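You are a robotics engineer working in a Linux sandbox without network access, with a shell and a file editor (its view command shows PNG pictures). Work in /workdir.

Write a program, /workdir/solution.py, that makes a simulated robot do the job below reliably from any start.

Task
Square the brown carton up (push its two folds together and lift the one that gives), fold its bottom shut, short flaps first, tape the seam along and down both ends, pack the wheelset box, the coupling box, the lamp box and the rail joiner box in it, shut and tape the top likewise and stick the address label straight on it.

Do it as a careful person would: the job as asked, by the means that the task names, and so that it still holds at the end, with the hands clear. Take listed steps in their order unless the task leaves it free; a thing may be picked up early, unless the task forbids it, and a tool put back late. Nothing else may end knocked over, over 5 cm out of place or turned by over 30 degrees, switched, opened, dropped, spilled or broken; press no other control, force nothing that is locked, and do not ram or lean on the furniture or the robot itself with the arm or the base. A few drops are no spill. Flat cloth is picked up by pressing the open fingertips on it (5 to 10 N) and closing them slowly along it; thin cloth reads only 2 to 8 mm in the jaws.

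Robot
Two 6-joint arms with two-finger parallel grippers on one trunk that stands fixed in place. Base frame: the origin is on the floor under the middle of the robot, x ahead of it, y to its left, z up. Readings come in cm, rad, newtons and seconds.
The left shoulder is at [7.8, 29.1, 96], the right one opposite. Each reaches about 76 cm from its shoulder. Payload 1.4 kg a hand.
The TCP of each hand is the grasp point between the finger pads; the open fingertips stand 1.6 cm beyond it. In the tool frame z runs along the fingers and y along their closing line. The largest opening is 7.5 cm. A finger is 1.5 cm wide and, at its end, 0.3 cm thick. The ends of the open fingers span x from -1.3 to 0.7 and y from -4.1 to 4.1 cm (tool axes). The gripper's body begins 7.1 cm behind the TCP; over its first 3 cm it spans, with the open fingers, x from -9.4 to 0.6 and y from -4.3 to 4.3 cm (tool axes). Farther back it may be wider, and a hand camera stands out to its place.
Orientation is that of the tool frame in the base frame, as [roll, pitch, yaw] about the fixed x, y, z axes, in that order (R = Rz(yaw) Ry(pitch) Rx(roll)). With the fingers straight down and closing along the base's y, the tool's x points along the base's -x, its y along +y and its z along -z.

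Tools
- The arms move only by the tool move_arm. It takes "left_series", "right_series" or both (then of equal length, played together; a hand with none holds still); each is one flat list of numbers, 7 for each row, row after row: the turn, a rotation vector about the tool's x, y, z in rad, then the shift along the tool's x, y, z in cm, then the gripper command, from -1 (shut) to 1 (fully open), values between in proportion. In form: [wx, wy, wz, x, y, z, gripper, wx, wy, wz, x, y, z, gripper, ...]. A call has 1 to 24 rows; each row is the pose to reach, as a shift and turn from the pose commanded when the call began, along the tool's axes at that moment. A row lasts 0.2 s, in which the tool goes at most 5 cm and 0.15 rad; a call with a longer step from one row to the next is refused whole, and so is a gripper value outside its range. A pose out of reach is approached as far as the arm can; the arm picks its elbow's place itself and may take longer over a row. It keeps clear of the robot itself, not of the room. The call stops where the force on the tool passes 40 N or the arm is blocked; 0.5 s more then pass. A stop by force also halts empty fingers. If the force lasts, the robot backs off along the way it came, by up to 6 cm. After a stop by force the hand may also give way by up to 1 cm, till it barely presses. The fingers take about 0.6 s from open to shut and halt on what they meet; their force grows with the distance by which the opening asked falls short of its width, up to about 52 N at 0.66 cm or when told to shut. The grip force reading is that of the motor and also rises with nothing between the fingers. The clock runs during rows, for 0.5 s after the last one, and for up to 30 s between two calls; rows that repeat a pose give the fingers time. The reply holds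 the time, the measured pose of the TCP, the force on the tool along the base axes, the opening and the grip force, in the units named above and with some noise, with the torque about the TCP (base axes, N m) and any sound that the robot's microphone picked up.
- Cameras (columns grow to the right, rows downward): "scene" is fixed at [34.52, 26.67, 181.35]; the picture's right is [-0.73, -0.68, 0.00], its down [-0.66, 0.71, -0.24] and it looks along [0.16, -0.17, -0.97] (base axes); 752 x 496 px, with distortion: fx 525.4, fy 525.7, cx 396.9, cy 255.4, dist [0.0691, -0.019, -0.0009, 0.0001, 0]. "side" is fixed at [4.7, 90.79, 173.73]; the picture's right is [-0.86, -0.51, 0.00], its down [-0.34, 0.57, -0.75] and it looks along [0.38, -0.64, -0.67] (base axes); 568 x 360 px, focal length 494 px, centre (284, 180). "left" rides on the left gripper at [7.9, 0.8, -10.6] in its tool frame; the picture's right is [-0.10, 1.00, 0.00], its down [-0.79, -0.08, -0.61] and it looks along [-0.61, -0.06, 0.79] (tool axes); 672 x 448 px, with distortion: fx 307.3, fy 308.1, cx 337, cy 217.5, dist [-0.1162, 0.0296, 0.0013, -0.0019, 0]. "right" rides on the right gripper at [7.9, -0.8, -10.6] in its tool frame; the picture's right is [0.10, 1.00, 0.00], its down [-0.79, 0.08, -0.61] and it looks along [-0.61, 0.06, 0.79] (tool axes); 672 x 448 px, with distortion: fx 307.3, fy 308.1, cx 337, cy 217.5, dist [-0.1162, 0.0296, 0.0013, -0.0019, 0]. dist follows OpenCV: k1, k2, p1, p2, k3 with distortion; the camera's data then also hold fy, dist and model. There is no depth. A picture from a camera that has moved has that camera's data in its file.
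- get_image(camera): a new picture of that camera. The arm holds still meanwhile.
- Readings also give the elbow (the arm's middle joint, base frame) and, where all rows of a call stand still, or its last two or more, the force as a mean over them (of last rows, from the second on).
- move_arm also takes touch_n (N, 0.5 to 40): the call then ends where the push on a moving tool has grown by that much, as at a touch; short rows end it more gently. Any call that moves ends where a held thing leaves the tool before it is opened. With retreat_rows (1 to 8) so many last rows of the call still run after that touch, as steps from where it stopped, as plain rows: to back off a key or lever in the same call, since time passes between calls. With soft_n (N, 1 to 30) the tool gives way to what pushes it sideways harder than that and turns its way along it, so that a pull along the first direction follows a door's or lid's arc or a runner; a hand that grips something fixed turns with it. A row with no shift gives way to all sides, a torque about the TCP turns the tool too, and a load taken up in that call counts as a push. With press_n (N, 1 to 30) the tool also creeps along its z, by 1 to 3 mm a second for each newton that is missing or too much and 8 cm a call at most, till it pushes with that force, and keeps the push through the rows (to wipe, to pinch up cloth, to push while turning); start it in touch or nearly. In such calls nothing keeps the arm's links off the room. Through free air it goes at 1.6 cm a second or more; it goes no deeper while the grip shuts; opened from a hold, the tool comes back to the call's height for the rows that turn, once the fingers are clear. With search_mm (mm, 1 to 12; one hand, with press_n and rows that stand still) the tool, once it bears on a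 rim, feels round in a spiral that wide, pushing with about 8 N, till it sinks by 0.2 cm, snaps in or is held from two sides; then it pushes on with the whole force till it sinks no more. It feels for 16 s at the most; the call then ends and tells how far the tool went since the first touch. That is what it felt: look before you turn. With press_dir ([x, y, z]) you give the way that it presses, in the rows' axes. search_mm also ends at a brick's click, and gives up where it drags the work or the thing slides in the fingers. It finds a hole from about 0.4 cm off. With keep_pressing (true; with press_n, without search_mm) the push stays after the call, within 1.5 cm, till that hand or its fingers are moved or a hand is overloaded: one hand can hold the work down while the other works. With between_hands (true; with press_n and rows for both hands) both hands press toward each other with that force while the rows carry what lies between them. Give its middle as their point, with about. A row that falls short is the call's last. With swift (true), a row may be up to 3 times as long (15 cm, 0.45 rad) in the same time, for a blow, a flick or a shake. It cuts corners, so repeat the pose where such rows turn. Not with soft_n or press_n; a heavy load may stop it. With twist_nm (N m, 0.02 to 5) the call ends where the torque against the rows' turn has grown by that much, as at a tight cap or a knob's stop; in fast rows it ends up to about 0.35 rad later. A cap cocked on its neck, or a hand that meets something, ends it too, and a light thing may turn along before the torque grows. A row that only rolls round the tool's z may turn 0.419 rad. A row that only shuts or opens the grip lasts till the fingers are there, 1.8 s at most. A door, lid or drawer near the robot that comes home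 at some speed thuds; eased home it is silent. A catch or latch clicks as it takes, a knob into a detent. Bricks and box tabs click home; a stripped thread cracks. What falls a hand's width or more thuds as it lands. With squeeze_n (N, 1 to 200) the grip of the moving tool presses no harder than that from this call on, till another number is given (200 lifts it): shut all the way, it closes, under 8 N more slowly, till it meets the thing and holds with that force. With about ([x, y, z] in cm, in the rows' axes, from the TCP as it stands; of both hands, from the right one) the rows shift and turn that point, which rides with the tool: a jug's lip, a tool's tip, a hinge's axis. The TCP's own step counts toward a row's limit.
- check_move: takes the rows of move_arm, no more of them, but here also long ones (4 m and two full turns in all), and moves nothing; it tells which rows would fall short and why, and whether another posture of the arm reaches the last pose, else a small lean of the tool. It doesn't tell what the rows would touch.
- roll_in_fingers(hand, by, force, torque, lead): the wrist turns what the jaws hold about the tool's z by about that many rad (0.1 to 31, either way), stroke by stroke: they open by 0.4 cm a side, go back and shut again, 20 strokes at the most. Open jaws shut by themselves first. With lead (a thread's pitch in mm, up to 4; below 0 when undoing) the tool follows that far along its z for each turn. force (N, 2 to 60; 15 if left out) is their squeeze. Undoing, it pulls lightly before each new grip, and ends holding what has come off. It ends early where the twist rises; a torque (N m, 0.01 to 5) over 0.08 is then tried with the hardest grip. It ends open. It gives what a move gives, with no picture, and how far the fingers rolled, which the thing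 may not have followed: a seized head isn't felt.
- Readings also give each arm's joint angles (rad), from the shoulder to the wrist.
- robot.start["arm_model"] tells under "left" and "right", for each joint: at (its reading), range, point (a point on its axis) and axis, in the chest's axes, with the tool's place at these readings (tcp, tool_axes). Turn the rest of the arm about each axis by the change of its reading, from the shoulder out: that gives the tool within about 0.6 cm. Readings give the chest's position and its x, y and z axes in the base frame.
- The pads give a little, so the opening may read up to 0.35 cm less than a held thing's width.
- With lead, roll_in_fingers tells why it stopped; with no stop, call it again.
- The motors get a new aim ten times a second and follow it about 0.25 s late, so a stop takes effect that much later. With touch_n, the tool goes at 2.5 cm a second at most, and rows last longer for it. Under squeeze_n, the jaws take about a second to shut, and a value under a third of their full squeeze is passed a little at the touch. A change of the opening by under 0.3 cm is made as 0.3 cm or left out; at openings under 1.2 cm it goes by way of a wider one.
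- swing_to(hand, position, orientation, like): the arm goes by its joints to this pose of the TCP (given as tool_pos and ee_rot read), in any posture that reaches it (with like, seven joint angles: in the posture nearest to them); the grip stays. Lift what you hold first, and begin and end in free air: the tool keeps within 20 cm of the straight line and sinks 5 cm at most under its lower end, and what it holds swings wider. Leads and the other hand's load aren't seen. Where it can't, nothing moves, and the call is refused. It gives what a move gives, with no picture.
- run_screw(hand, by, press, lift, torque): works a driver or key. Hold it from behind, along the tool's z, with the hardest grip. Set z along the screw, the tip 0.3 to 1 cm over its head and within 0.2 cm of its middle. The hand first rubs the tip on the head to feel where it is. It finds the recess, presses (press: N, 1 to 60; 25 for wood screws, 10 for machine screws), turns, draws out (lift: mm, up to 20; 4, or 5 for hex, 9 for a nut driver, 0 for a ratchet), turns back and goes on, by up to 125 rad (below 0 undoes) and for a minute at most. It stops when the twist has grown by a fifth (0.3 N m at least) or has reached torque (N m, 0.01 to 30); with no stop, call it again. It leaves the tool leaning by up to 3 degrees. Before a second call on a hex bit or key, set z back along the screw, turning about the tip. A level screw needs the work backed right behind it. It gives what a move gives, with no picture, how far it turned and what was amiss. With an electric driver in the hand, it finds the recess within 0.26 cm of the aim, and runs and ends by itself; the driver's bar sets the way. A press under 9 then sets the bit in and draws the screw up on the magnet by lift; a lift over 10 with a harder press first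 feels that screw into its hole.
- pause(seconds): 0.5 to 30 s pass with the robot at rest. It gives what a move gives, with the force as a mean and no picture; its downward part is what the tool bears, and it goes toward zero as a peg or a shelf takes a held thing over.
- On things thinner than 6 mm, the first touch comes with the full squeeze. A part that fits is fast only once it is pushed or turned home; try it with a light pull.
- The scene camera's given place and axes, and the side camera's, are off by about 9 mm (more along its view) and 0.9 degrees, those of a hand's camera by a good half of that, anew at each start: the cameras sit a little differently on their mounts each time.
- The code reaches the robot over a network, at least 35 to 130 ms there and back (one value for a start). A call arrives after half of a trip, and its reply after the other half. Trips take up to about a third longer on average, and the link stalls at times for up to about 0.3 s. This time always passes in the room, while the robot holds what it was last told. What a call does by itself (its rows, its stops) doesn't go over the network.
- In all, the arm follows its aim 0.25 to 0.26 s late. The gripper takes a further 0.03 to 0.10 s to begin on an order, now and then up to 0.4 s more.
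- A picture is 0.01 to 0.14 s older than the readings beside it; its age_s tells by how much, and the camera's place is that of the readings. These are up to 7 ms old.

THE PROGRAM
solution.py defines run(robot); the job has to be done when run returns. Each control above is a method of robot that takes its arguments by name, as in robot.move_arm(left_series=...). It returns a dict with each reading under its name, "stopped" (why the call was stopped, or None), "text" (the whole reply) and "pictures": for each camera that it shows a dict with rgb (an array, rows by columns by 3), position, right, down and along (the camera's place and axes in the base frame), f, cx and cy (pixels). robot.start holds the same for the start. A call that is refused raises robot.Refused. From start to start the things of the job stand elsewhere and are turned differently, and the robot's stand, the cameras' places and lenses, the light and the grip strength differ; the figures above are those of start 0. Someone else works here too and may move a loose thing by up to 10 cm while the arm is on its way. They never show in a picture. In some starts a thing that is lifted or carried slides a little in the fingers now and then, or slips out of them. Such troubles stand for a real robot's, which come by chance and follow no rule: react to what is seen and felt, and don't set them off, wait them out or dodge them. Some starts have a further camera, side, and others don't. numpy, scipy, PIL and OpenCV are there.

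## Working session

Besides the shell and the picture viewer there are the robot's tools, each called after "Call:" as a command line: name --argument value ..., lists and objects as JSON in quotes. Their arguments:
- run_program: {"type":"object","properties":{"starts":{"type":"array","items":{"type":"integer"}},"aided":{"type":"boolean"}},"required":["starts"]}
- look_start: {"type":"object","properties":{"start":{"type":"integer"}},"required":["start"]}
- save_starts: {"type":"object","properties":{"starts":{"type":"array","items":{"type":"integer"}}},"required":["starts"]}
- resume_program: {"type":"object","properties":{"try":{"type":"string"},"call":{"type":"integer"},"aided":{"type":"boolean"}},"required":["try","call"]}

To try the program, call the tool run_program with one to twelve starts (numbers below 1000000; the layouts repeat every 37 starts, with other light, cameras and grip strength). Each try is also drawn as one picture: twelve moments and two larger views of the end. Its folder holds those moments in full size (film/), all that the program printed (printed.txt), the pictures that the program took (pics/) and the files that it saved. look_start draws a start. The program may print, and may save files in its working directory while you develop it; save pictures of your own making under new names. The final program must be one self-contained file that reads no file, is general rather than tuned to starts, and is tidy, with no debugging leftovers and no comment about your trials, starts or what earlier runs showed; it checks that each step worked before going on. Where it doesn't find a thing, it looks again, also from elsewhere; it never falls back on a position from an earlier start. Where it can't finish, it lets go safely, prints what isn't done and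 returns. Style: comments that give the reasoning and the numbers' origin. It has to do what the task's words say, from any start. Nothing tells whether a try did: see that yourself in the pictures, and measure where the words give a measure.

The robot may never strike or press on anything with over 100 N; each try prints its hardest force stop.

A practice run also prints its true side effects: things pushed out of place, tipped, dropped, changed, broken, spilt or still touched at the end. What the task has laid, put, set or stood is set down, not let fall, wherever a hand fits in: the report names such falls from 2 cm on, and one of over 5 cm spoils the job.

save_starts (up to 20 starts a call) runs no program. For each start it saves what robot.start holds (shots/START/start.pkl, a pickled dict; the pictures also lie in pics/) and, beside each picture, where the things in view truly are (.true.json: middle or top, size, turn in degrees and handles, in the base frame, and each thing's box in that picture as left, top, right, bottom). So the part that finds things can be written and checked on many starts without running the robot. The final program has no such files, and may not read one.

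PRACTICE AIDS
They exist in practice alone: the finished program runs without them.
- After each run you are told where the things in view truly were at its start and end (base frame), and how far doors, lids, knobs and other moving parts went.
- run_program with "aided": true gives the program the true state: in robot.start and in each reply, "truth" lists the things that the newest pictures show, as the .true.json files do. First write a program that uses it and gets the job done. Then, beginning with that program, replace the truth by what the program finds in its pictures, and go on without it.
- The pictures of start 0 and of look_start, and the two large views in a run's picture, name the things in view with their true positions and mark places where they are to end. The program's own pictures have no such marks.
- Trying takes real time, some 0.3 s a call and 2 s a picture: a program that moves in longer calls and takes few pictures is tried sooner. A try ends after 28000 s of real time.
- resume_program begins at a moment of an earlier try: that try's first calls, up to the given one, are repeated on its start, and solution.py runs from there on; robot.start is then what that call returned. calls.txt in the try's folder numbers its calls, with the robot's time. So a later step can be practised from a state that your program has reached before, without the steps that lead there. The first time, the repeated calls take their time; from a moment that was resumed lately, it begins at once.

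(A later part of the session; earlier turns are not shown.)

```bash
cd /workdir; sed -n 1,480p src/e_job.py
```

```text
# ---------------------------------------------------------------------------------------
# The job
# ---------------------------------------------------------------------------------------

# For the things that lie about: shape, least score of a true match, middle and size.
THINGS = {
    "board": (board_shape(), 0.4, (0, 0, -BOARD[2] / 2), BOARD),
    "label": (label_shape(True), 0.7, (1.4, 0, -3.75), (14.2, 12, 7.5)),
    "gun": (gun_shape(), 0.45, (9.3, 1.75, 2.9), (30.7, 12.5, 5.8)),
    "flat carton": (flat_shape(), 0.2, (0, -HALF_X, 0.6), (2 * OPEN, 2 * (HALF_X + HALF_Y), 1.2)),
    **{name: (None, 0.42) for name in BOXES},
}
CARTON_SCORE = 0.22
TRIES = 5


def sliding_grasp(tilt, gun, up=0):
    return Goal(gun.at(0, 0, 1 + up), aim(gun.yaw, tilt))


def working_grasp(gun, up=0):
    """4 cm ahead of the handle's middle, with the tool's x toward the gun's nose: only so
    can the wrist roll it through the whole stroke."""
    return Goal(gun.at(4, 0, 0.5 + up), aim(gun.yaw, 0, 180))


# The gun in the working grasp.
ROLLER = vec(19.5, 3.3, -2.4)      # its middle, from the fingertips
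ROLLER_RADIUS = 1.25
GUN_WEIGHT = vec(7.5, 0, -1.9), -4.3 * Z
GUN_BALLS = ([(x, 0, -2.4, 2) for x in (-9, -5, -1)]
             + [(9 + 4 * cos(a), -2.45 + 4 * sin(a), z, 1.6) for a in range(0, 360, 45) for z in (-3.8, -1)]
             + [(x, y, z, 1.4) for x, y in ((19.5, 3.3), (17, 1), (15, 2.5)) for z in (-3.9, -0.9)])

# The carton is worked on with its right end turned toward the right arm, which can then
# reach round to the far flap while the left hand brings the gun from the near side.
WORK_YAW = -22
PACKING_LEAN = 17   # lifts the hand's camera over the short flap

# Where the left and the right fingertips are shown to the scene camera: x, y and azimuth.
SHOWING = (((50, 38, -15), (48, -10, 45)), ((52, 22, -50), (52, 6, 80)), ((44, 20, -30), (42, 4, 60)))


class Job:
    def __init__(self, robot):
        self.robot = robot
        self.rig = Rig(robot)
        self.left, self.right = self.rig.hands
        self.places = {}
        self.carton = None
        self.scene_error = NOTHING, LEVEL
        self.sizes = {name: size for name, (_, size) in BOXES.items()}   # as they lie
        self.attitudes = []    # how else the carton may be lying if a turn goes wrong
        self.way_out = []      # takes the left hand out of the carton
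        self.lost = set()      # boxes that have been handled, so that their places are in doubt

    def steps(self):
        """What is to be done, in order."""
        close = (("fold the short flaps of the {}", self.fold_short_flaps),
                 ("fold the long flaps of the {}", self.fold_long_flaps),
                 ("tape the {}", self.tape))
        return [("find the things", self.survey),
                ("lay the tape gun ready", self.park_gun),
                ("square the carton up", self.square),
                ("stand the carton bottom up", self.stand_up),
                *[(name.format("bottom"), step) for name, step in close],
                ("turn the carton over", self.turn_over),
                *[("pack the " + name, partial(self.pack, name)) for name in BOXES],
                *[(name.format("top"), step) for name, step in close],
                ("put the tape gun back", self.return_gun),
                ("stick the label on", self.stick_label)]

    def attempt(self, step):
        """Every step starts from what it finds, so after a snag it can simply be run again."""
        for tries in range(TRIES):
            try:
                if tries:
                    self.clear_hands()
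                    self.take_stock()
                return step()
            except (Snag, self.robot.Refused) as snag:
                if tries == TRIES - 1:
                    raise Snag(str(snag)) from snag
                print(f"Once more, since {snag}.")

    def clear_hands(self):
        """Lets go of the carton, backs away from it and puts down what is carried."""
        rig = self.rig
        for hand in rig.hands:
            hand.restart()
            if hand.holds in THINGS and hand.holds != "label" and hand.width < 1:
                self.note(hand.holds, self.places[hand.holds])
                hand.let_go()
        pinching = [hand for hand in rig.hands if not hand.holds and 0.12 < hand.width and hand.gap == 0]
        if pinching:
            rig.send({hand: [hand.goal._replace(gap=hand.width + 1.5)] * 3 for hand in pinching})
        way_out, self.way_out = self.way_out, []
        above = [goal for goal in way_out if goal.p[2] > self.left.p[2]]
        if above:
            rig.go(self.left, *above)
        for hand in rig.hands:
            # The best of some short ways: back along the fingers, up, or out to either side.
            ways = [4 * way + 2 * Z for way in (-hand.R[:, 2], Z, Y, -Y, -X)]
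            eases = [rig.ease(hand, [Goal(hand.p + way, hand.R)]) for way in ways]
            if rig.ease(hand, [hand.goal]) < 1 and max(eases) > rig.ease(hand, [hand.goal]):
                rig.shift(hand, ways[np.argmax(eases)], step=1)
        if self.left.holds == "gun":
            self.lay_gun_down()

    def take_stock(self):
        if self.carton:
            self.see_carton("shear", "near", "far", "left", "right")

    def give_up(self):
        for wind_down in (self.clear_hands, self.put_boxes_down, self.rest):
            try:
                wind_down()
            except (Snag, self.robot.Refused) as snag:
                print(f"While letting go: {snag}.")

    # -- Looking ------------------------------------------------------------------------

    def look(self, camera="scene"):
        picture = self.robot.get_image(camera=camera)["pictures"][camera]
        view = View(picture, self.left.covers() + self.right.covers(), 1 if camera == "scene" else 2)
        if camera == "scene":
            self.correct(view)
        return view

    def correct(self, view):
        shift, turned = self.scene_error
        view.eye, view.axes = view.eye + shift, view.axes @ turned.T

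    def rest(self, *hands):
        """Takes the hands out of the view: out to the sides, or with a load to its refuge."""
        goals = {hand: hand.refuge if hand.holds else Goal(vec(29, 55 * hand.side, 100), aim(47 * hand.side, 30))
                 for hand in hands or self.rig.hands}
        goals = {hand: goal for hand, goal in goals.items() if length(goal.p - hand.p) > 3}
        if goals:
            self.rig.travel(goals)

    def note(self, name, place):
        self.places[name] = place
        bulk = ((0, 0, self.sizes[name][2] / 2), self.sizes[name]) if name in BOXES else THINGS[name][2:]
        self.rig.obstacles[name] = [block(place, *bulk)]

    def shape(self, name):
        return box_shape(name, self.sizes[name]) if name in BOXES else THINGS[name][0]

    def note_carton(self, carton):
        self.carton = carton.grounded()
        self.rig.obstacles["carton"] = [self.carton.block()]

    def spot(self, view, name, guesses, reach, swing):
        """Notes the thing's place if the view shows it near one of the guesses."""
        place, score = max((view.find(self.shape(name), guess, reach, swing) for guess in guesses),
                           key=lambda fit: fit[1])
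        if name in BOXES and swing == 90:
            # A box that may have fallen can lie on any face, and on the board or beside it.
            place = place._replace(p=vec(*place.p[:2], self.ground(place.p)))
            long, wide, high = BOXES[name][1]
            fits = [(*view.find(box_shape(name, size), place, 2, 90), size, bonus) for size, bonus in (
                ((long, wide, high), 0.05), ((long, high, wide), 0), ((wide, high, long), 0))]
            place, score, self.sizes[name], _ = max(fits, key=lambda fit: fit[1] + fit[3])
        if score > THINGS[name][1]:
            self.note(name, place)
        return score > THINGS[name][1]

    def ground(self, point):
        """The height of what lies under a point: the carton's floor, the board or the bench."""
        for place, half, height in ((self.carton and self.carton.place, (HALF_X, HALF_Y), 2 * CARD),
                                    (self.places["board"], (BOARD[0] / 2, BOARD[1] / 2), BOARD[2])):
            if place and (np.abs(place.local(point)[:2]) < half).all():
                return BENCH + height
        return BENCH

    def search(self, name):
        """Finds a thing that is no longer where it was: from above, else from the hands."""
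        last = self.places[name]
        reach, swing = (22, 90) if name in BOXES else (12, 45)
        self.rest()
        if self.spot(self.look(), name, [last], reach, swing):
            return
        hand = self.left if last.p[1] > 5 else self.right
        toward = last.p - TURRET * (1, hand.side, 1)
        for azimuth in bearing(toward) + vec(0, 25, -25):
            goal = self.rig.choose(hand, [Goal(last.p + rz(azimuth) @ vec(-back, 0, 22), aim(azimuth, 16 + back))
                                          for back in (9, 15, 21)], lambda goal: [goal])
            self.rig.travel({hand: goal})
            if self.spot(self.look(hand.name), name, [last], 12, swing):
                return
        raise Snag(f"the {name} is not to be found")

    def reach_for(self, name, goals_of, camera):
        """Travels to goals beside a thing, and makes sure that it hasn't been moved since."""
        for _ in range(3):
            before = self.places[name]
            self.rig.travel(goals_of(before))
            # A hand's camera may look 5 degrees past where it is said to.
            if self.look(camera).confirms(self.shape(name), before, 0.8 * THINGS[name][1],
                                          1.2 if camera == "scene" else 2.5):
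                return before
            self.search(name)
            if length(self.places[name].p - before.p) < 1:
                self.rig.travel(goals_of(self.places[name]))
                return self.places[name]
        raise Snag(f"the {name} keeps being elsewhere")

    def see_carton(self, *unknown):
        """Measures the carton's place and the named angles, and tells how it lies."""
        for _ in range(2):
            self.rest()
            view = self.look()
            carton, score = max((guess.fit(view, unknown) for guess in (self.carton, *self.attitudes)),
                                key=lambda fit: fit[1])
            if score > CARTON_SCORE:
                self.attitudes = []
                return self.note_carton(carton)
            unknown = "shear", "near", "far", "left", "right"
        raise Snag("the carton is not to be seen as it should be")

    def approach(self, goals_of):
        """Travels to goals beside the carton, and makes sure that it hasn't been moved."""
        for _ in range(3):
            before = self.carton.place
            self.rig.travel(goals_of(before))
            if self.look().confirms(self.carton.shape(), before, CARTON_SCORE, 0.8):
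                return before
            self.see_carton()
            if not self.carton.place.differs(before, 0.8, 3):
                self.rig.travel(goals_of(self.carton.place))
                return self.carton.place
        raise Snag("the carton keeps being elsewhere")

    def survey(self):
        # Till the things are found, all that is lower than the feeder counts as taken.
        # Behind the work stands the instruction card.
        self.rig.obstacles = {"bench": [Block(vec(100, 0, BENCH - 20), LEVEL, vec(73, 200, 20))],
                              "trunk": [Block(vec(0, 0, 66.5), LEVEL, vec(15, 45, 20))],
                              "card": [Block(vec(80, 25, 95), LEVEL, vec(15, 27, 15))],
                              "unseen": [Block(vec(65, 0, BENCH), LEVEL, vec(35, 70, 9))]}
        self.calibrate()
        self.rest()
        view = self.look()
        found = self.spot(view, "board", [Place(vec(57, -18, BENCH + BOARD[2]), 0)], (12, 16), 35)
        if found:
            board = self.places["board"]
            ends = [Place(board.at(11 * end, 0, LABEL_Z - board.p[2]), board.yaw + 90 - 90 * end)
                    for end in (1, -1)]
            found = (self.spot(view, "label", ends, 6, 15)
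                     and all(self.spot(view, name, [board], (20, 10), 30) for name in BOXES))
        if not (found and self.spot(view, "flat carton", [Place(vec(48, 20, BENCH), 0)], (10, 18), 35)):
            raise Snag("not everything is in view")
        guess = Place(vec(42, 42, BENCH), 0)
        if not self.spot(view, "gun", [guess], (10, 18), 35):
            self.places["gun"] = guess
            self.search("gun")
        del self.rig.obstacles["unseen"]
        self.gun_home = self.places["gun"]
        corners = np.array([board.at(x * BOARD[0] / 2, y * BOARD[1] / 2, 0) for x in (-1, 1) for y in (-1, 1)])
        # There is bench at least as near as the board and the gun's butt, which lie on it.
        self.front = min(corners[:, 0].min(), self.gun_home.at(-6.5, 0, 0)[0])
        self.board_edge = corners[:, 1].max()

    def calibrate(self):
        """The scene camera is a centimetre and a degree off. Show it the fingertips, flat
        side up, over the middle of the work, and correct it so that it agrees with them."""
        self.scene_error = NOTHING, LEVEL
        tips, rays = [], []
        for poses in SHOWING:
            self.rig.travel({hand: Goal(vec(x, y, 93), aim(azimuth, 68, 90 * hand.side), gap=0)
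                             for hand, (x, y, azimuth) in zip(self.rig.hands, poses)})
            view = self.look()
            view.covers = []
            for hand in self.rig.hands:
                place, score = view.find(fingertip_shape(hand, view), Place(hand.tip, 0), 5, 0)
                if score > 0.8:
                    tips.append(hand.tip)
                    rays.append((place.p - view.eye) / length(place.p - view.eye))
        if len(tips) < 2:
            raise Snag("the scene camera doesn't show the fingertips")
        # Least squares for a shift and a turn, each in units of its usual size: 0.3 cm for
        # a fingertip, 0.7 cm and half a degree an axis for the camera.
        terms, misses = [np.eye(6)], [np.zeros(6)]
        for tip, ray in zip(tips, rays):
            across = np.eye(3) - np.outer(ray, ray)
            swung = np.cross(np.eye(3), ray).T * length(tip - view.eye)
            terms.append(np.hstack([across * 0.7, swung * np.radians(0.5)]) / 0.3)
            misses.append(across @ (tip - view.eye) / 0.3)
        error = np.linalg.lstsq(np.vstack(terms), np.hstack(misses), rcond=None)[0]
        self.scene_error = error[:3] * 0.7, turn(error[3:] * np.radians(0.5))

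    # -- The tape gun ---------------------------------------------------------------------

    def grasp_gun(self, grasp):
        """Shuts the left hand on the handle; grasp gives its goal for a place of the gun."""
        rig, hand = self.rig, self.left
        gun = self.reach_for("gun", lambda gun: {hand: grasp(gun, 6)._replace(gap=WIDE)}, "left")
        rig.go(hand, grasp(gun))
        rig.grip(hand, 0, squeeze_n=200)
        if not 1.5 < hand.width < 3:   # the handle is 2.2 cm thick
            self.let_gun_go()
            raise Snag("the fingers missed the gun's handle")
        return gun

    def let_gun_go(self):
        self.rig.grip(self.left, WIDE)
        self.rig.shift(self.left, 6 * Z, step=2.5)

    def slide_gun(self, target):
        """Slides the gun over the bench. It turns about its handle with its nose far from
        the robot, so it goes outward before it turns to the left, and turns back first."""
        def way(gun):
            return gun, Place(target.p, gun.yaw) if target.yaw > gun.yaw else Place(gun.p, target.yaw), target

        tilt = self.rig.choose(self.left, (0, 8, 16, 24), lambda tilt: [
            sliding_grasp(tilt, place, up) for place in way(self.places["gun"]) for up in (0, 6)],
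            without=("gun", "flat carton"))
        gun = self.grasp_gun(partial(sliding_grasp, tilt))
        self.rig.go(self.left, *[sliding_grasp(tilt, place) for place in way(gun)[1:]], step=2)
        self.let_gun_go()
        self.note("gun", target)

    def park_gun(self):
        """Lays the gun out of the carton's way, nose to the left, where the wrist can
        take it from both sides."""
        first = max(50, self.places["flat carton"].p[1] + 22, self.flat_spot().p[1] + 22)
        spots = [Place(vec(self.front + x, first + y, BENCH), yaw)
                 for y in (0, -2, -4) for x in (9, 7.5, 6) for yaw in (98, 103, 108)]

        def grasps(gun):
            return [grasp(gun, up) for grasp in (partial(sliding_grasp, 0), working_grasp) for up in (0, 6)]

        self.gun_park = self.rig.choose(self.left, spots, grasps, without=("gun", "flat carton"))
        self.slide_gun(self.gun_park)

    def return_gun(self):
        self.slide_gun(self.gun_home)

    def take_gun(self):
        hand = self.left
        gun = self.grasp_gun(working_grasp)
        del self.rig.obstacles["gun"]
        hand.take("gun", GUN_BALLS, working_grasp(gun, 6), GUN_WEIGHT)
        self.rig.shift(hand, NOTHING, 6 * Z)
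        hand.work_with(ROLLER)
        hand.refuge = hand.goal

    def lay_gun_down(self):
        hand, gun = self.left, self.gun_park
        hand.work_with(NOTHING)
        self.rig.travel({hand: working_grasp(gun, 5)})
        self.rig.go(hand, working_grasp(gun, 0.5), step=0.8)
        hand.let_go()
        self.rig.go(hand, working_grasp(gun))
        self.let_gun_go()
        self.note("gun", gun)

    # -- Squaring -------------------------------------------------------------------------

    def flat_spot(self):
        """Where both hands get at the folds: the right one needs 4 cm beside the board."""
        return Place(vec(48.5, max(20, self.board_edge + 29), BENCH), -6)

    def drag_flat(self, target):
        """Slides the flat carton with a fingertip on each of its upper walls."""
        def tip(style, place, height, force=0):
            x, y, azimuth, tilt = style
            R = aim(azimuth, tilt)
            return Goal(place.at(x, y, height) - 0.6 * R[:, 0], R, -force * Z, 0)

        styles = {hand: self.rig.choose(
            hand, [(x, y, azimuth, tilt) for tilt in (15, 30, 45) for x in (0, -4)],
            lambda style: [tip(style, place, height) for place in (self.places["flat carton"], target)
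                           for height in (1, 5)], without=("flat carton",))
            for hand, y, azimuth in ((self.left, 5, -10), (self.right, -19, 40))}

        def tips(place, height, force=0):
            return {hand: tip(style, place, height, force) for hand, style in styles.items()}

        flat = self.reach_for("flat carton", partial(tips, height=5), "scene")
        stations = tips(flat, 1.3), tips(flat, 0.9, 6), tips(target, 0.9, 6), tips(target, 1.3), tips(target, 5)
        self.rig.move({hand: [goals[hand] for goals in stations] for hand in styles}, step=1)
        self.note("flat carton", target)
        self.search("flat carton")

    def square(self):
        if self.carton is None:
            self.open_flat()
        self.lean_over()
        self.see_carton("shear")
        if abs(self.carton.shear) > 12:
            raise Snag("the carton doesn't stay square")

    def open_flat(self):
        """The right fingertip has to bear on its fold at the height of the crease, about a
        centimetre above where it bears on the bench; only then do the two layers part.
        Lower, the carton is lifted shut; higher, the fingertip slips over it."""
        height = 0.95
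        for _ in range(8):
            if self.places["flat carton"].differs(self.flat_spot(), 2.5, 9):
                self.drag_flat(self.flat_spot())
            change = self.raise_wall(height)
            if not change:
                return
            height += change
            self.search("flat carton")
        raise Snag("the flat carton doesn't open")

    def raise_wall(self, height):
        """Pushes the folds together and lifts the right one till its wall is upright; the
        left fingertip stands on the bench as a stop. If the carton stays flat, it gives how
        much higher the next try should be."""
        rig, left, right = self.rig, self.left, self.right
        stop_pose = rz(15) @ ry(-12) @ aim(-90, 24, 90)
        low_pose = rz(-12) @ ry(-14) @ rx(30) @ aim(0, 0)
        wall = 2 * HALF_X

        def beside(flat, up=2.2):
            return {left: Goal(flat.at(0.3, HALF_Y + 1.5, up), flat.R @ stop_pose, gap=0),
                    right: Goal(flat.at(0.3, -HALF_Y - wall - 1.5, up), flat.R @ low_pose, gap=0)}

        def squeeze(*stations):
            """Lifts and pushes; gives how far apart the folds then are."""
            rig.move({left: [Goal(stop, left.goal.R, -0.6 * force * along - 6 * Z) for _, force in stations],
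                      right: [Goal(start + up * Z, flat.R @ low_pose, force * along) for up, force in stations]},
                     step=0.5)
            return length(right.tip - left.tip)

        def arc(angle, high_pose):
            # The creases push back with 8 N at first and 4 N at last. Only a harder push,
            # aimed toward the other fold, keeps the lower wall on the bench.
            push = rx(-0.7 * angle) @ Y * np.interp(angle, (35, 70), (12, 7))
            return Goal(start - 0.5 * Z + (along * (1 - cos(angle)) + Z * sin(angle)) * wall,
                        flat.R @ blend(low_pose, high_pose, (angle - 20) / 60), flat.R @ push)

        def let_go(change):
            rig.move({hand: [Goal(hand.tip - hand.goal.R[:, 2], hand.goal.R), goal]
                      for hand, goal in beside(flat, 4).items()})
            return change

        flat = self.reach_for("flat carton", beside, "scene")
        along = flat.R @ Y
        rig.move({hand: [goal._replace(push=-4 * Z)] for hand, goal in beside(flat, 0.2).items()}, step=0.5)
        rig.go(left, Goal(left.tip, left.goal.R, -6 * Z))
        rig.settle(right, Goal(right.tip + height * Z, right.goal.R), within=0.07)
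        rig.shift(right, 3.6 * along, step=0.5)
        stop, start = left.tip, right.tip
        flat_length = squeeze((1, 4), (2.5, 4))
        # The creases give at 10 to 16 N.
        if flat_length < 2 * HALF_Y + wall - 1.5 or squeeze((2.5, 10), (2.5, 19)) < flat_length - 2.5:
            return let_go(-0.2)
        squeeze((2.5, 12))
        high_pose = rig.choose(right, [rz(5) @ ry(-a) @ rx(b) @ aim(0, 0) for a, b in ((32, 32), (38, 37), (44, 42))],
                               lambda pose: [arc(a, pose) for a in (50, 90)], without=("flat carton",))
        rig.go(right, arc(20, high_pose), arc(35, high_pose), step=1)
        # With the wall raised by 35 degrees, the folds are 1.6 cm closer than when flat;
        # the harder push adds 0.5 cm to that in the readings.
        closer = flat_length - length(right.tip - left.tip)
        if not 1.1 < closer < 3.5:
            rig.go(right, arc(15, high_pose), Goal(start, flat.R @ low_pose, along * 2), step=1)
            return let_go(0.16 if closer < 2 else -0.12)
        # The stop has to make way for the left wall. Friction on the bench takes over.
        bear = flat.R @ vec(0, 2, -11)
        rig.go(right, *[arc(a, high_pose) for a in range(45, 80, 10)], arc(82, high_pose)._replace(push=bear), step=1.2)
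        rig.go(left, Goal(stop + 0.5 * Z + along, left.goal.R), Goal(stop + 3 * Z + 4 * along, left.goal.R))
        rig.go(right, arc(90, high_pose)._replace(push=bear), step=1.2)
        del rig.obstacles["flat carton"]
        self.note_carton(Carton(Place(start + along * (wall + HALF_Y + 0.3) - flat.R @ X * 0.3, flat.yaw), True, False))
        return 0

    def lean_over(self):
        """The creases spring back by about 50 degrees. So the carton is leant 45 degrees
        past square by a fingertip on its upper wall, and kept so while they creep."""
        rig, left, right = self.rig, self.left, self.right
        place, begin = self.carton.place, int(90 + self.carton.shear)
        pose = place.R @ ry(-25) @ aim(-90, 20, 90)
        # The creases of the lower wall lie one card up, and the fingertip two more above that.
```

```bash
cd /workdir; sed -n 480,1020p src/e_job.py | head -c 29500
```

```text
        # The creases of the lower wall lie one card up, and the fingertip two more above that.
        pivot = vec(*place.at(0, -2 - HALF_X * sin(self.carton.shear), 0)[:2], BENCH + 2 * CARD)

        def on_top(angle, radius):
            return Goal(pivot + place.R @ vec(0, -cos(angle), sin(angle)) * radius, pose, gap=0)

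        top = on_top(begin, 2 * HALF_X)
        rig.travel({left: top._replace(p=top.p + 3 * Z)})
        pivot += (0.3 - rig.feel({left: top._replace(p=top.p + 0.3 * Z, push=-5 * Z)})) * Z
        if length(right.tip - place.p) < 20:
            rig.shift(right, 1.5 * Z - place.R @ Y * 3)
        rig.go(left, *[on_top(a, 13.9) for a in range(begin, 125, 10)], on_top(130, 14.1), on_top(136, 14.1), step=1.2)
        rig.pause(10)
        rig.go(left, *[on_top(a, 14.3) for a in (130, 120, 110, 100, 88)], on_top(88, 18), step=1.2)
        self.note_carton(self.carton._replace(shear=0))

    # -- Turning --------------------------------------------------------------------------

    def tumble(self, grip, radius, after):
        """A quarter turn, near side up. The carton is pinched between two fingertips on its
        end walls, at grip (x and z), off its centre of mass toward the side that is to come
        up. Lifted by radius, it swings round under its own weight; it is set down as after.
        """
        after = after.grounded()
        end = Place(after.place.at(grip[1], 0, -grip[0]), after.place.yaw)
        # Swinging, the far side reaches out by the radius, which must stay short of the card.
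        high = Place(vec(min(end.p[0] - 2, 61 - radius), end.p[1], BENCH + radius + 0.6), end.yaw)

        def path(place):
            start = Place(place.at(grip[0], 0, grip[1]), place.yaw)
            return [start, Place(start.p + (high.p - start.p) * (0.4, 0.15, 0.5), start.yaw), high,
                    Place(end.p + end.R @ vec(-1.5, 0, 1.2), end.yaw), Place(end.p + 0.1 * Z, end.yaw)]

        # 4 N hold the carton's 1 N with room to spare, and still let it swing.
        self.attitudes = [after, self.carton._replace(place=after.place).grounded()]
        self.carry(path, 4)
        self.note_carton(after)
        self.see_carton()
        if self.carton.lying != after.lying:
            raise Snag("the carton has swung back")

    def bring(self, spot):
        """Slides the standing carton to a spot, unless it is about there."""
        target = self.carton._replace(place=spot).grounded()
        if self.carton.place.differs(target.place, 3, 8):
            self.carry(lambda place: [place, target.place], 6)
            self.note_carton(target)
            self.see_carton()

    def carry(self, path, force):
        """Pinches the end walls and takes the line between the fingertips along a path,
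        which is a function of the carton's place."""
        rig = self.rig

        def touch(hand, style, axis, half, force=0):
            azimuth, tilt = style
            R = aim(axis.yaw / 2 - hand.side * azimuth, tilt, 90 * hand.side)
            # The corner on the camera's side is the one that touches.
            return Goal(axis.at(0, hand.side * half, 0) - 0.7 * R[:, 0], R, axis.R @ Y * -hand.side * force, 0)

        styles = {hand: rig.choose(hand, [(first - less, tilt) for tilt in (70, 62, 54) for less in (0, 8, 16)],
                                   lambda style: [touch(hand, style, axis, half) for axis in path(self.carton.place)
                                                  for half in (END, END + 3)], without=("carton",))
                  for hand, first in ((self.left, 65), (self.right, 72))}

        def pinch(axis, half, force=0):
            return {hand: touch(hand, style, axis, half, force) for hand, style in styles.items()}

        def follow(stations):
            rig.move({hand: [goals[hand] for goals in stations] for hand in styles}, step=1)

        axes = path(self.approach(lambda place: pinch(path(place)[0], END + 3)))
        half = END - rig.feel(pinch(axes[0], END, force), before=0.9, beyond=1.3, stride=0.3)
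        follow([pinch(axis, half, force) for axis in axes[1:3]])
        if axes[3:]:
            rig.pause(2)   # for the swing to die down
            follow([pinch(axis, half, force) for axis in axes[3:]])
        follow([pinch(axes[-1], half + away) for away in (1, 3.5)])

    def work_spot(self, least_y=14, from_board=16.5):
        return Place(vec(np.clip(self.front + 10, 45, 48), max(least_y, self.board_edge + from_board), 0), WORK_YAW)

    def packing_spot(self):
        """Farther left, to leave room for handing the boxes over."""
        return self.work_spot(25, 28)._replace(yaw=-16)

    def stand_up(self):
        """The open tube would shear in a pinch, so each hand grips a short flap. The wrists
        pitch through only half the turn; then they take a new grip, one after the other."""
        if not self.carton.lying:
            return
        rig = self.rig
        spot = self.work_spot()._replace(yaw=0)

        def on_flap(hand, start, grip, turned, up=0.7, out=0, gap=None):
            """A grip is how far across the flap it is, and the tilt it would have at no turn."""
            across, tilt = grip
            share = min(turned / 45, 1)
            middle = start.p + (spot.p - start.p) * share
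            middle[2] = BENCH + OPEN * sin(turned) + (MID_X + CARD / 2) * cos(turned) + up
            R = rz(start.yaw * (1 - share)) @ ry(turned)
            return Goal(middle + R @ vec(2.6 - OPEN - out, hand.side * MID_Y, across), R @ aim(0, tilt), gap=gap)

        def easiest(hand, across, tilts, turns):
            return rig.choose(hand, [(across, tilt) for tilt in tilts], lambda grip: [
                on_flap(hand, self.carton.place, grip, turned, out=out) for turned in turns for out in (0, 2)],
                without=("carton",))

        # Low on the flap at first, for the fingers' slanted backs to clear the upper flap.
        first = {hand: easiest(hand, -4.5, range(72, 54, -4), (0, 45)) for hand in rig.hands}
        second = {hand: easiest(hand, 1, range(108, 140, 5), (45, 90)) for hand in rig.hands}
        start = self.approach(lambda place: {
            hand: on_flap(hand, place, (-2.5, 48), 0, out=4.8, gap=4.5) for hand in rig.hands})

        def together(grips, *stations, **options):
            rig.move({hand: [on_flap(hand, start, grip, *station) for station in stations]
                      for hand, grip in grips.items()}, **options)

        together(first, (0, 0, 2.4), (0, 0))
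        for hand in rig.hands:
            self.grip_card(hand)
        self.attitudes = [self.carton._replace(place=spot, lying=lying).grounded() for lying in (True, False)]
        together(first, *[(turned,) for turned in (0, 15, 30, 45)], step=1.2)
        for hand, grip in second.items():
            rig.grip(hand, 2)
            together({hand: grip}, (45,))
            self.grip_card(hand)
        together(second, (60,), (75,), (90,), (90, 0.2), step=1.2)
        self.note_carton(self.carton._replace(place=spot, lying=False))
        together(second, (90, 0.2, 0, 3), (90, 0.2, 0, 3))
        rig.move({hand: [Goal(hand.goal.p - 6 * hand.goal.R[:, 2], hand.goal.R)] for hand in rig.hands})
        self.see_carton("shear")
        if self.carton.lying:
            raise Snag("the carton has fallen back")

    def grip_card(self, hand):
        self.rig.grip(hand, 0, squeeze_n=200)
        if hand.width < 0.12:
            raise Snag("the fingers missed the flap")

    def turn_over(self):
        """Two more quarter turns. The open flaps draw the centre of mass 1.1 cm their way."""
        spot = self.packing_spot()
        if not self.carton.foot_shut:
            self.tumble((-4, -1.1), np.hypot(OPEN - 1.1, MID_X + 4), Carton(spot, True, True))
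        if self.carton.lying:
            self.tumble((-3.4, 0), np.hypot(SHUT + 3.4, MID_X), Carton(spot, False, True))

    # -- Folding --------------------------------------------------------------------------

    def fold_short_flaps(self):
        """Both at once, so that the pushes cancel. They spring back by two fifths of their
        deepest fold, so they are pushed as far into the carton as they go."""
        self.bring(self.work_spot())
        rig = self.rig
        fingers = hand_points(0)
        fingers = fingers[fingers[:, 2] > -8] + 0.3 * X

        def on_flap(hand, style, place, angle, force=0, off=0):
            azimuth, roll, x = style
            R = aim(-hand.side * azimuth, np.interp(angle, (60, 134), (60, 28)), hand.side * roll)
            inward = -hand.side * Y
            outward, normal = inward * sin(angle) + Z * cos(angle), Z * sin(angle) - inward * cos(angle)
            radius = np.interp(angle, (40, 60), (5, 5.6))
            points = fingers @ R.T
            stands_off = -(points @ normal)[points @ outward + radius < FLAP].min()
            tip = (vec(x, hand.side * MID_Y, SHORT_HINGE) + outward * radius
                   + normal * (stands_off + CARD / 2 + off) + 0.3 * R[:, 0])
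            return Goal(place.at(*tip), place.R @ R, place.R @ -normal * force, 0)

        begin = {self.left: self.carton.left, self.right: self.carton.right}
        styles = {hand: rig.choose(hand, [(70, 35, 0), (60, 45, 0), (45, 40, -0.5), (30, 30, -1)],
                                   lambda style: [on_flap(hand, style, self.carton.place, a, off=off)
                                                  for a, off in ((0, 3), (70, 3), (90, 0), (134, 0))],
                                   without=("carton",))
                  for hand in rig.hands}
        place = self.approach(lambda place: {hand: on_flap(hand, styles[hand], place, begin[hand], off=3)
                                             for hand in rig.hands})

        def fold(stations, step):
            rig.move({hand: [on_flap(hand, styles[hand], place, max(a, begin[hand]), *more) for a, *more in stations]
                      for hand in rig.hands}, step=step)

        # A crease takes about 30 N cm once it yields.
        fold([(0,), (10, 2), (20, 4)] + [(a, 5.5) for a in (30, 40, *range(54, 135, 10))], 0.7)
        rig.pause(2)
        fold([(120, 4), (105, 2), (90, 1), (75,), (70, 0, 2), (40, 0, 4)], 1.5)
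        self.note_carton(self.carton._replace(left=80, right=80, shear=0))
        self.see_carton("shear", "left", "right")
        if min(self.carton.left, self.carton.right) < 62:
            raise Snag("a short flap stands up again")

    def fold_long_flaps(self):
        """Creases the long flaps, the far one first, so that they lean well in."""
        self.bring(self.work_spot())
        for name, side in (("far", 1), ("near", -1)):
            if getattr(self.carton, name) < 28:
                self.roll_flap(name, side)
                self.see_carton("near", "far")
            if getattr(self.carton, name) < 28:
                raise Snag(f"the {name} flap stands up again")

    def roll_flap(self, name, side):
        """Takes a long flap by its right corner and rolls it in about its crease. A push
        would slide the light carton; a twist doesn't. The short flaps' edges would jam the
        first long flap, so the left hand keeps them down till that flap lies over them."""
        rig, left, right = self.rig, self.left, self.right
        begin = getattr(self.carton, name)

        def corner(place, tilt, angle, out=0, down=0, gap=None):
            R = ry(-side * angle)
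            tip = vec(side * MID_X, 0, LONG_HINGE - down) + R @ vec(0, -7.6 - out, 4.6)
            return Goal(place.at(*tip), place.R @ R @ aim(90, tilt), gap=gap)

        def bar(place, style, back=0):
            # Leaning, the fingers' slanted backs lie level across the gap, on both short flaps.
            lean, azimuth, x = style
            R = place.R @ ry(-lean) @ aim(azimuth - 90, 44, 180)
            return Goal(place.at(x, -5.4, SHORT_HINGE - 0.4) + back * (0.8 * Z + 0.3 * place.R @ Y), R, gap=0)

        def roll(angles, down):
            """Bearing down a little keeps the twist from lifting the carton."""
            rig.go(right, *[corner(place, tilt, a, down=down) for a in angles], step=0.7)
            # A free flap bends the wrist by 4 degrees; a jammed one pries the fingers apart.
            if length(rotvec(right.R.T @ right.goal.R)) > np.radians(6.5) or right.width > 0.42:
                rig.go(right, corner(place, tilt, begin), step=0.8)
                raise Snag("the flap is jammed")

        tilt = rig.choose(right, (78, 70, 62), lambda tilt: [
            corner(self.carton.place, tilt, a, out, gap=4.5) for a, out in ((0, 6), (45, 6), (80, 0))],
            without=("carton",))
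        style = rig.choose(left, ((8, 8, 0.5), (16, 4, 0.5), (24, 0, 1.5)), lambda style: [
            bar(self.carton.place, style, back) for back in (0, 12)], without=("carton",))
        first = side > 0

        def ready(place):
            goals = {right: corner(place, tilt, begin, out=6, gap=4.5)}
            return {left: bar(place, style, 12), **goals} if first else goals

        place = self.approach(ready)
        if first:
            rig.go(left, bar(place, style, 5))
            rig.go(left, bar(place, style)._replace(push=-4 * Z), step=0.7)
        rig.go(right, corner(place, tilt, begin))
        self.grip_card(right)
        roll((begin, max(begin, 16)), 1)
        roll((max(begin, 32),), 1)
        if first:
            rig.go(left, bar(place, style, 2), bar(place, style, 14))
        roll((45, 58), 1.2)
        roll((70, 80), 1.1)
        rig.go(right, *[corner(place, tilt, a, down=down) for a, down in ((65, 0.7), (55, 0.3), (44, 0))], step=1.2)
        self.note_carton(self.carton._replace(**{name: 40}))
        rig.grip(right, 2.5)
        rig.shift(right, place.R @ Y * -6)

    # -- Taping ---------------------------------------------------------------------------

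    def tape(self):
        """One hand holds the gun, so the other can't both keep the two flaps down and stay
        out of its way. It keeps them down from the right while their left half is taped;
        then it only has to steady the carton for the whole strip."""
        self.bring(self.work_spot())
        self.take_gun()
        if min(self.carton.near, self.carton.far) < 80:
            self.tack()
        self.lay_strip()
        self.lay_gun_down()
        self.see_carton()

    def roller(self, y, z, lean, push=(0, 0)):
        """The roller at y and z in the seam's plane. Lean is how far the gun's handle is
        ahead of it; the push is along y and z."""
        place = self.carton.place
        return Goal(place.at(0, y, z), place.R @ rx(-lean) @ aim(0, 90), place.R @ vec(0, *push))

    def stroke(self, *stations, step=0.5):
        """Rolls through the stations; gives how often tape was heard coming off the roll."""
        before = self.rig.heard["rip"]
        self.rig.go(self.left, *[self.roller(*station) for station in stations], step=step)
        return self.rig.heard["rip"] - before

    def tack(self):
        rig, left, right = self.rig, self.left, self.right
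        top = SHUT + ROLLER_RADIUS

        def astride(place, tilt, angle, force=0, up=0):
            # Each finger's lower corner stays on its flap 5.6 cm from the crease.
            R = place.R @ aim(90, tilt)
            x = MID_X - 5.6 * sin(angle) + CARD / 2 * cos(angle)
            z = LONG_HINGE + 5.6 * cos(angle) + CARD / 2 * sin(angle) + up
            return Goal(place.at(0, -5, z) - 0.7 * R[:, 0], R, -force * Z, min(2 * x, WIDE))

        tilt = rig.choose(right, (56, 64), lambda tilt: [
            astride(self.carton.place, tilt, a, up=up) for a, up in ((40, 4), (90, 0))], without=("carton",))
        place = self.approach(lambda place: {right: astride(place, tilt, 40, up=4)})
        rig.go(right, *[astride(place, tilt, a, force) for a, force in (
            (40, 0), (50, 3), (60, 7), (70, 10), (80, 12), (90, 14))], step=0.6)
        self.note_carton(self.carton._replace(near=90, far=90, left=90, right=90))
        rig.travel({left: self.roller(3, top + 3.5, 38)})
        top -= rig.feel({left: self.roller(2.5, top, 38, (0, -8))}, before=1.2, stride=0.5)
        rips = self.stroke((9.6, top, 38, (1, -8))) + self.down_left_end(top)
        rig.shift(right, NOTHING, 4 * Z - place.R @ Y * 3, step=1)
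        if rips < 3:
            raise Snag("the tape didn't take")

    def down_left_end(self, top):
        """Lifts off at the left edge (rolling over it, the roller would drop), starts again
        right under it, rolls 4 cm down and leans the blade onto the wall to cut."""
        wall, high = END + ROLLER_RADIUS, top - 1.9
        self.stroke((10.4, top + 0.5, 45), (wall + 1.5, top + 0.4, 55), (wall + 1.8, high, 58), step=0.8)
        wall -= self.rig.feel({self.left: self.roller(wall, high, 58, (-6, 0))}, before=0.8)
        rips = self.stroke((wall, high - 4.2, 58, (-6, -1)))
        cuts = self.rig.heard["snap"]
        for lean in (33, 22):
            if self.rig.heard["snap"] == cuts:
                self.stroke((wall + 0.2, high - 4.2, lean, (-4, 0)))
        self.stroke((wall + 4, high - 3, 30), (wall + 8, top + 4, 20), step=2)
        if self.rig.heard["snap"] == cuts:
            raise Snag("the tape wasn't cut")
        return rips

    def lay_strip(self):
        rig, left, right = self.rig, self.left, self.right
        top, wall = SHUT + ROLLER_RADIUS, -END - ROLLER_RADIUS

        def steady(place, azimuth, up=0, force=0):
            return Goal(place.at(5, -6, SHUT + 0.65 + up), place.R @ aim(azimuth, 75, -10), -force * Z, 0)

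        azimuth = rig.choose(right, (117, 112, 107), lambda azimuth: [
            steady(self.carton.place, azimuth, up) for up in (0, 3)], without=("carton",))
        self.note_carton(self.carton.mended(self.look()))
        place = self.approach(lambda place: {right: steady(place, azimuth, 3)})
        rig.feel({right: steady(place, azimuth, force=13)})
        rig.travel({left: self.roller(wall - 2.5, top + 3, 0)})
        self.stroke((wall - 2.5, 0, 0), step=1.5)
        wall += rig.feel({left: self.roller(wall, 0, 0, (6, 0))}, before=1.2, beyond=2.5, stride=0.6)
        right_end = self.stroke((wall, 4.2, 0, (6, 0)))
        # Still pushing, the roller climbs over the edge and springs onto the top.
        self.stroke((wall + 0.7, 5, 0, (4, 0)), (wall + 0.7, 5.8, 0, (4, 0)), (wall + 2.3, top + 0.2, 0, (2, 0)))
        seam = self.stroke((wall + 3.1, top, 3, (1, -4)), (wall + 4.1, top, 8, (1, -8)), (-4, top, 15, (1, -8)),
                           (2, top, 25, (1, -8)))
        top = place.local(left.p)[2]
        seam += self.stroke((6, top, 30, (1, -8)), (9.6, top, 38, (1, -8)))
        left_end = self.down_left_end(top)
        rig.shift(right, NOTHING, 4 * Z, step=1)
        self.note_carton(self.carton._replace(taped=True))
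        # The roll is heard every 2 to 4 cm of tape that sticks.
        if min(right_end, left_end) < 1 or seam < 4:
            raise Snag("the tape didn't take everywhere")

    # -- Packing --------------------------------------------------------------------------

    def pack(self, name):
        """Only the right arm reaches the board, and only the left one down into the carton:
        the box is handed over by way of the bench. The boxes go side by side on the floor,
        since a pile would be in the short flaps' way."""
        end, row = ((1, 1), (-1, 1), (1, -1), (-1, -1))[list(BOXES).index(name)]
        self.put_boxes_down()
        if name in self.lost:
            self.search(name)
        self.lost.add(name)
        if not self.is_packed(name):
            self.bring(self.packing_spot())
            if self.left_grasp(name, self.places[name], end)[1] < 0.4:
                self.hand_over(name, end)
            self.put_in(name, end, row)
            self.search(name)
            self.see_carton()
            if not self.is_packed(name):
                raise Snag(f"the {name} is not in the carton")
        del self.rig.obstacles[name]

    def is_packed(self, name):
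        return self.ground(self.places[name].p) == BENCH + 2 * CARD

    def from_above(self, name, place, end, lean, up=0, tilt=0):
        """The left hand on a box that lies along the x of place. Only leaning, with its
        camera raised toward the carton's end, does the hand fit between the flaps."""
        long, wide, high = self.sizes[name]
        return Goal(place.at(end * min(1.4, long / 2 - 1.6), 0, high - 1) + up * Z,
                    place.R @ rx(-tilt) @ ry(-end * lean) @ aim(0, 0, 90 + 90 * end), gap=wide + 2.6)

    def left_grasp(self, name, place, end):
        """How the left hand best takes a box, as a function of the height above it, and
        how easy that is."""
        def ease(grasp):
            return self.rig.ease(self.left, [grasp(0), grasp(4.5)], without=(name, "board"))

        grasps = [partial(self.from_above, name, place._replace(yaw=place.yaw + about), end, lean)
                  for lean in (PACKING_LEAN, 8) for about in (0, 180)]
        grasp = max(grasps, key=lambda grasp: min(ease(grasp), 0.6))
        return grasp, ease(grasp)

    def right_grasp(self, name, place, style, up=0):
        """The right hand on a box from behind: tilt, turn against the box, place along it."""
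        tilt, skew, x = style
        _, wide, high = self.sizes[name]
        return Goal(place.at(x, 0, high - 1.3) + up * Z, aim(place.yaw + skew, tilt),
                    gap=WIDE if skew else wide + 2.8)

    def grasp_box(self, hand, name, goal):
        rig, box = self.rig, self.places[name]
        rig.go(hand, goal, step=1.2)
        rig.grip(hand, 0, squeeze_n=18)
        if abs(hand.width - self.sizes[name][1]) > 0.6:
            rig.grip(hand, goal.gap)
            rig.shift(hand, 6 * Z)
            raise Snag(f"the fingers missed the {name}")
        del rig.obstacles[name]
        # Its refuge is over the bench to the left of the carton, where it hides nothing.
        hand.take(name, [(*(box.at(x, 0, 1.6) - goal.p) @ goal.R, 2) for x in (-2, 0, 2)],
                  Goal(vec(self.front + 8, self.carton.place.p[1] + 24 * hand.side, 92), aim(0, 15)))
        hand.source = goal._replace(gap=0), box
        rig.shift(hand, 4.5 * Z)

    def set_box_down(self, hand, goal, place, play):
        name = hand.holds
        self.rig.feel({hand: goal._replace(push=-2 * Z, gap=0)}, before=0.8, stride=0.4)
        hand.let_go()
        self.note(name, place)
        self.rig.grip(hand, self.sizes[name][1] + play)

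    def put_boxes_down(self):
        """Takes a box that a snag has left in a hand back to where it came from."""
        for hand in self.rig.hands:
            if hand.holds in BOXES:
                goal, place = hand.source
                self.rig.travel({hand: goal._replace(p=goal.p + 3.5 * Z)})
                self.set_box_down(hand, goal, place, 2)
                self.rig.shift(hand, 4.5 * Z)

    def hand_over(self, name, end):
        rig, right = self.rig, self.right
        long = self.sizes[name][0]

        def easiest(place):
            place = place._replace(yaw=fold_angle(place.yaw - 20, 180) + 20)
            styles = [(tilt, skew, x) for skew in (0, 15, -15, 28) for x in (0, 1.3 - long / 2)
                      for tilt in (20, 28, 35, 42, 48)]
            return place, rig.choose(right, styles, lambda style: [
                self.right_grasp(name, place, style, up) for up in (0, 4.5)], without=(name, "board"))

        box, style = easiest(self.reach_for(
            name, lambda place: {right: self.right_grasp(name, *easiest(place), 4.5)}, "right"))
        self.grasp_box(right, name, self.right_grasp(name, box, style))
        style = style[0], 0, style[2]   # the fingers have turned it their way
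        spots = [Place(vec(self.front + x, max(self.board_edge + 5.5, y), BENCH), yaw)
                 for y in (3, 0, -3) for x in (5, 7) for yaw in (40, 25, 55, 70)]
        spot = rig.choose(self.left, spots, lambda spot: [
            self.from_above(name, spot, end, PACKING_LEAN, up) for up in (0, 4.5)])
        rig.travel({right: self.right_grasp(name, spot, style, 3.5)._replace(gap=0)})
        self.set_box_down(right, self.right_grasp(name, spot, style), spot, 2)
        rig.shift(right, 4.5 * Z)
        self.search(name)

    def put_in(self, name, end, row):
        rig, hand = self.rig, self.left
        box = self.reach_for(name, lambda place: {hand: self.left_grasp(name, place, end)[0](4.5)}, "left")
        self.grasp_box(hand, name, self.left_grasp(name, box, end)[0](0))
        offset = min(1.4, self.sizes[name][0] / 2 - 1.6)

        def slot(place, x):
            return Place(place.at(x, end * (6.2 - offset), 2 * CARD - SHUT), place.yaw + 90)

        # High up, the wrist has to tilt forward. The tips go out to their row once the hand's
        # body is between the walls; there, only these tilts keep both it and the motor on the
        # back of the wrist off the flaps.
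        x, tilt = (3.1, 17) if row > 0 else (-2.2, -2)
        stations = (1.5, 18, 18), (1.3, 11, 12), (0.8, 6, 6), (x, 3, tilt), (x, 0.1 + 0.03 * tilt, tilt)

        def way_in(place):
            return [self.from_above(name, slot(place, x), end, PACKING_LEAN, up, tilt)._replace(gap=None)
                    for x, up, tilt in stations]

        place = self.approach(lambda place: {hand: way_in(place)[0]})
        *way, floor = way_in(place)
        self.way_out, self.places[name] = way[::-1], slot(place, x)
        rig.go(hand, *way[1:], step=1.2)
        self.set_box_down(hand, floor, slot(place, x), 1.2)
        rig.go(hand, *self.way_out, step=2)
        self.way_out = []

    # -- The label ------------------------------------------------------------------------

    def stick_label(self):
        """The right hand draws the label off its feeder and holds it over the near flap. It
        would stay on that hand's finger, so the left one presses it on before it is let go."""
        rig, left, right = self.rig, self.left, self.right
        held = 1.6 - LABEL[0] / 2   # the fingertips reach 1.6 cm over its end

        def at_end(label, tilt, back=0, up=0, gap=None):
            return Goal(label.at(held - back, 0, up), aim(label.yaw, tilt, -90), gap=gap)

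        tilt = rig.choose(right, (78, 72, 66, 60), lambda tilt: [
            at_end(self.places["label"], tilt, back, gap=3) for back in (0, 4)], without=("label",))
        label = self.reach_for("label", lambda label: {right: at_end(label, tilt, 4, gap=3)}, "scene")
        rig.go(right, at_end(label, tilt), step=1)
        rig.grip(right, 0, squeeze_n=200)
        rig.go(right, at_end(label, tilt, 3.5, 0.5), at_end(label, tilt, 4, 7), step=0.8)
        right.take("label", [(x, -z * 0.3, z, 1) for x in (-3.5, 3.5) for z in (0, 5, 9.5)], right.goal)

        def target(place):
            return Place(place.at(-2.9, 0, SHUT), place.yaw + 90)

        goal = target(self.approach(lambda place: {right: at_end(target(place), 76, up=5)}))
        rig.go(right, at_end(goal, 76, up=1), step=0.8)
        pose = self.carton.place.R @ aim(-20, 25)

        def dab(along, across, force=0, up=0):
            return Goal(goal.at(along, across, up + 0.3), pose, -force * Z, 0)

        rig.travel({left: dab(4, 0, up=3)})
        rig.feel({left: dab(4, 0, 8)})
        bare = self.left.goal.p[2] - dab(0, 0).p[2]
        rig.grip(right, 1)
        right.let_go()
        rig.go(right, at_end(goal, 76, 4, 0.9), at_end(goal, 76, 9, 4), step=0.6)
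        rig.shift(left, NOTHING, 2 * Z)
        self.rest(right)
        for along in (4.4, 2.2, 0, -2.2, -4.4):
            rig.go(left, *[dab(along, across, force, bare + up) for across in (0, -2.5, 2.5)
                           for force, up in ((0, 1.5), (0, 0), (8, 0), (0, 0), (0, 1.5))], step=1)
        rig.shift(left, 4 * Z)
        self.rest()


def run(robot):
    job = Job(robot)
    steps = job.steps()
    for done, (_, step) in enumerate(steps):
        try:
            job.attempt(step)
        except Snag as snag:
            job.give_up()
            print(f"Stopped, since {snag}. Not done: {'; '.join(name for name, _ in steps[done:])}.")
            return
    print("The carton is packed, taped and labelled.")
```

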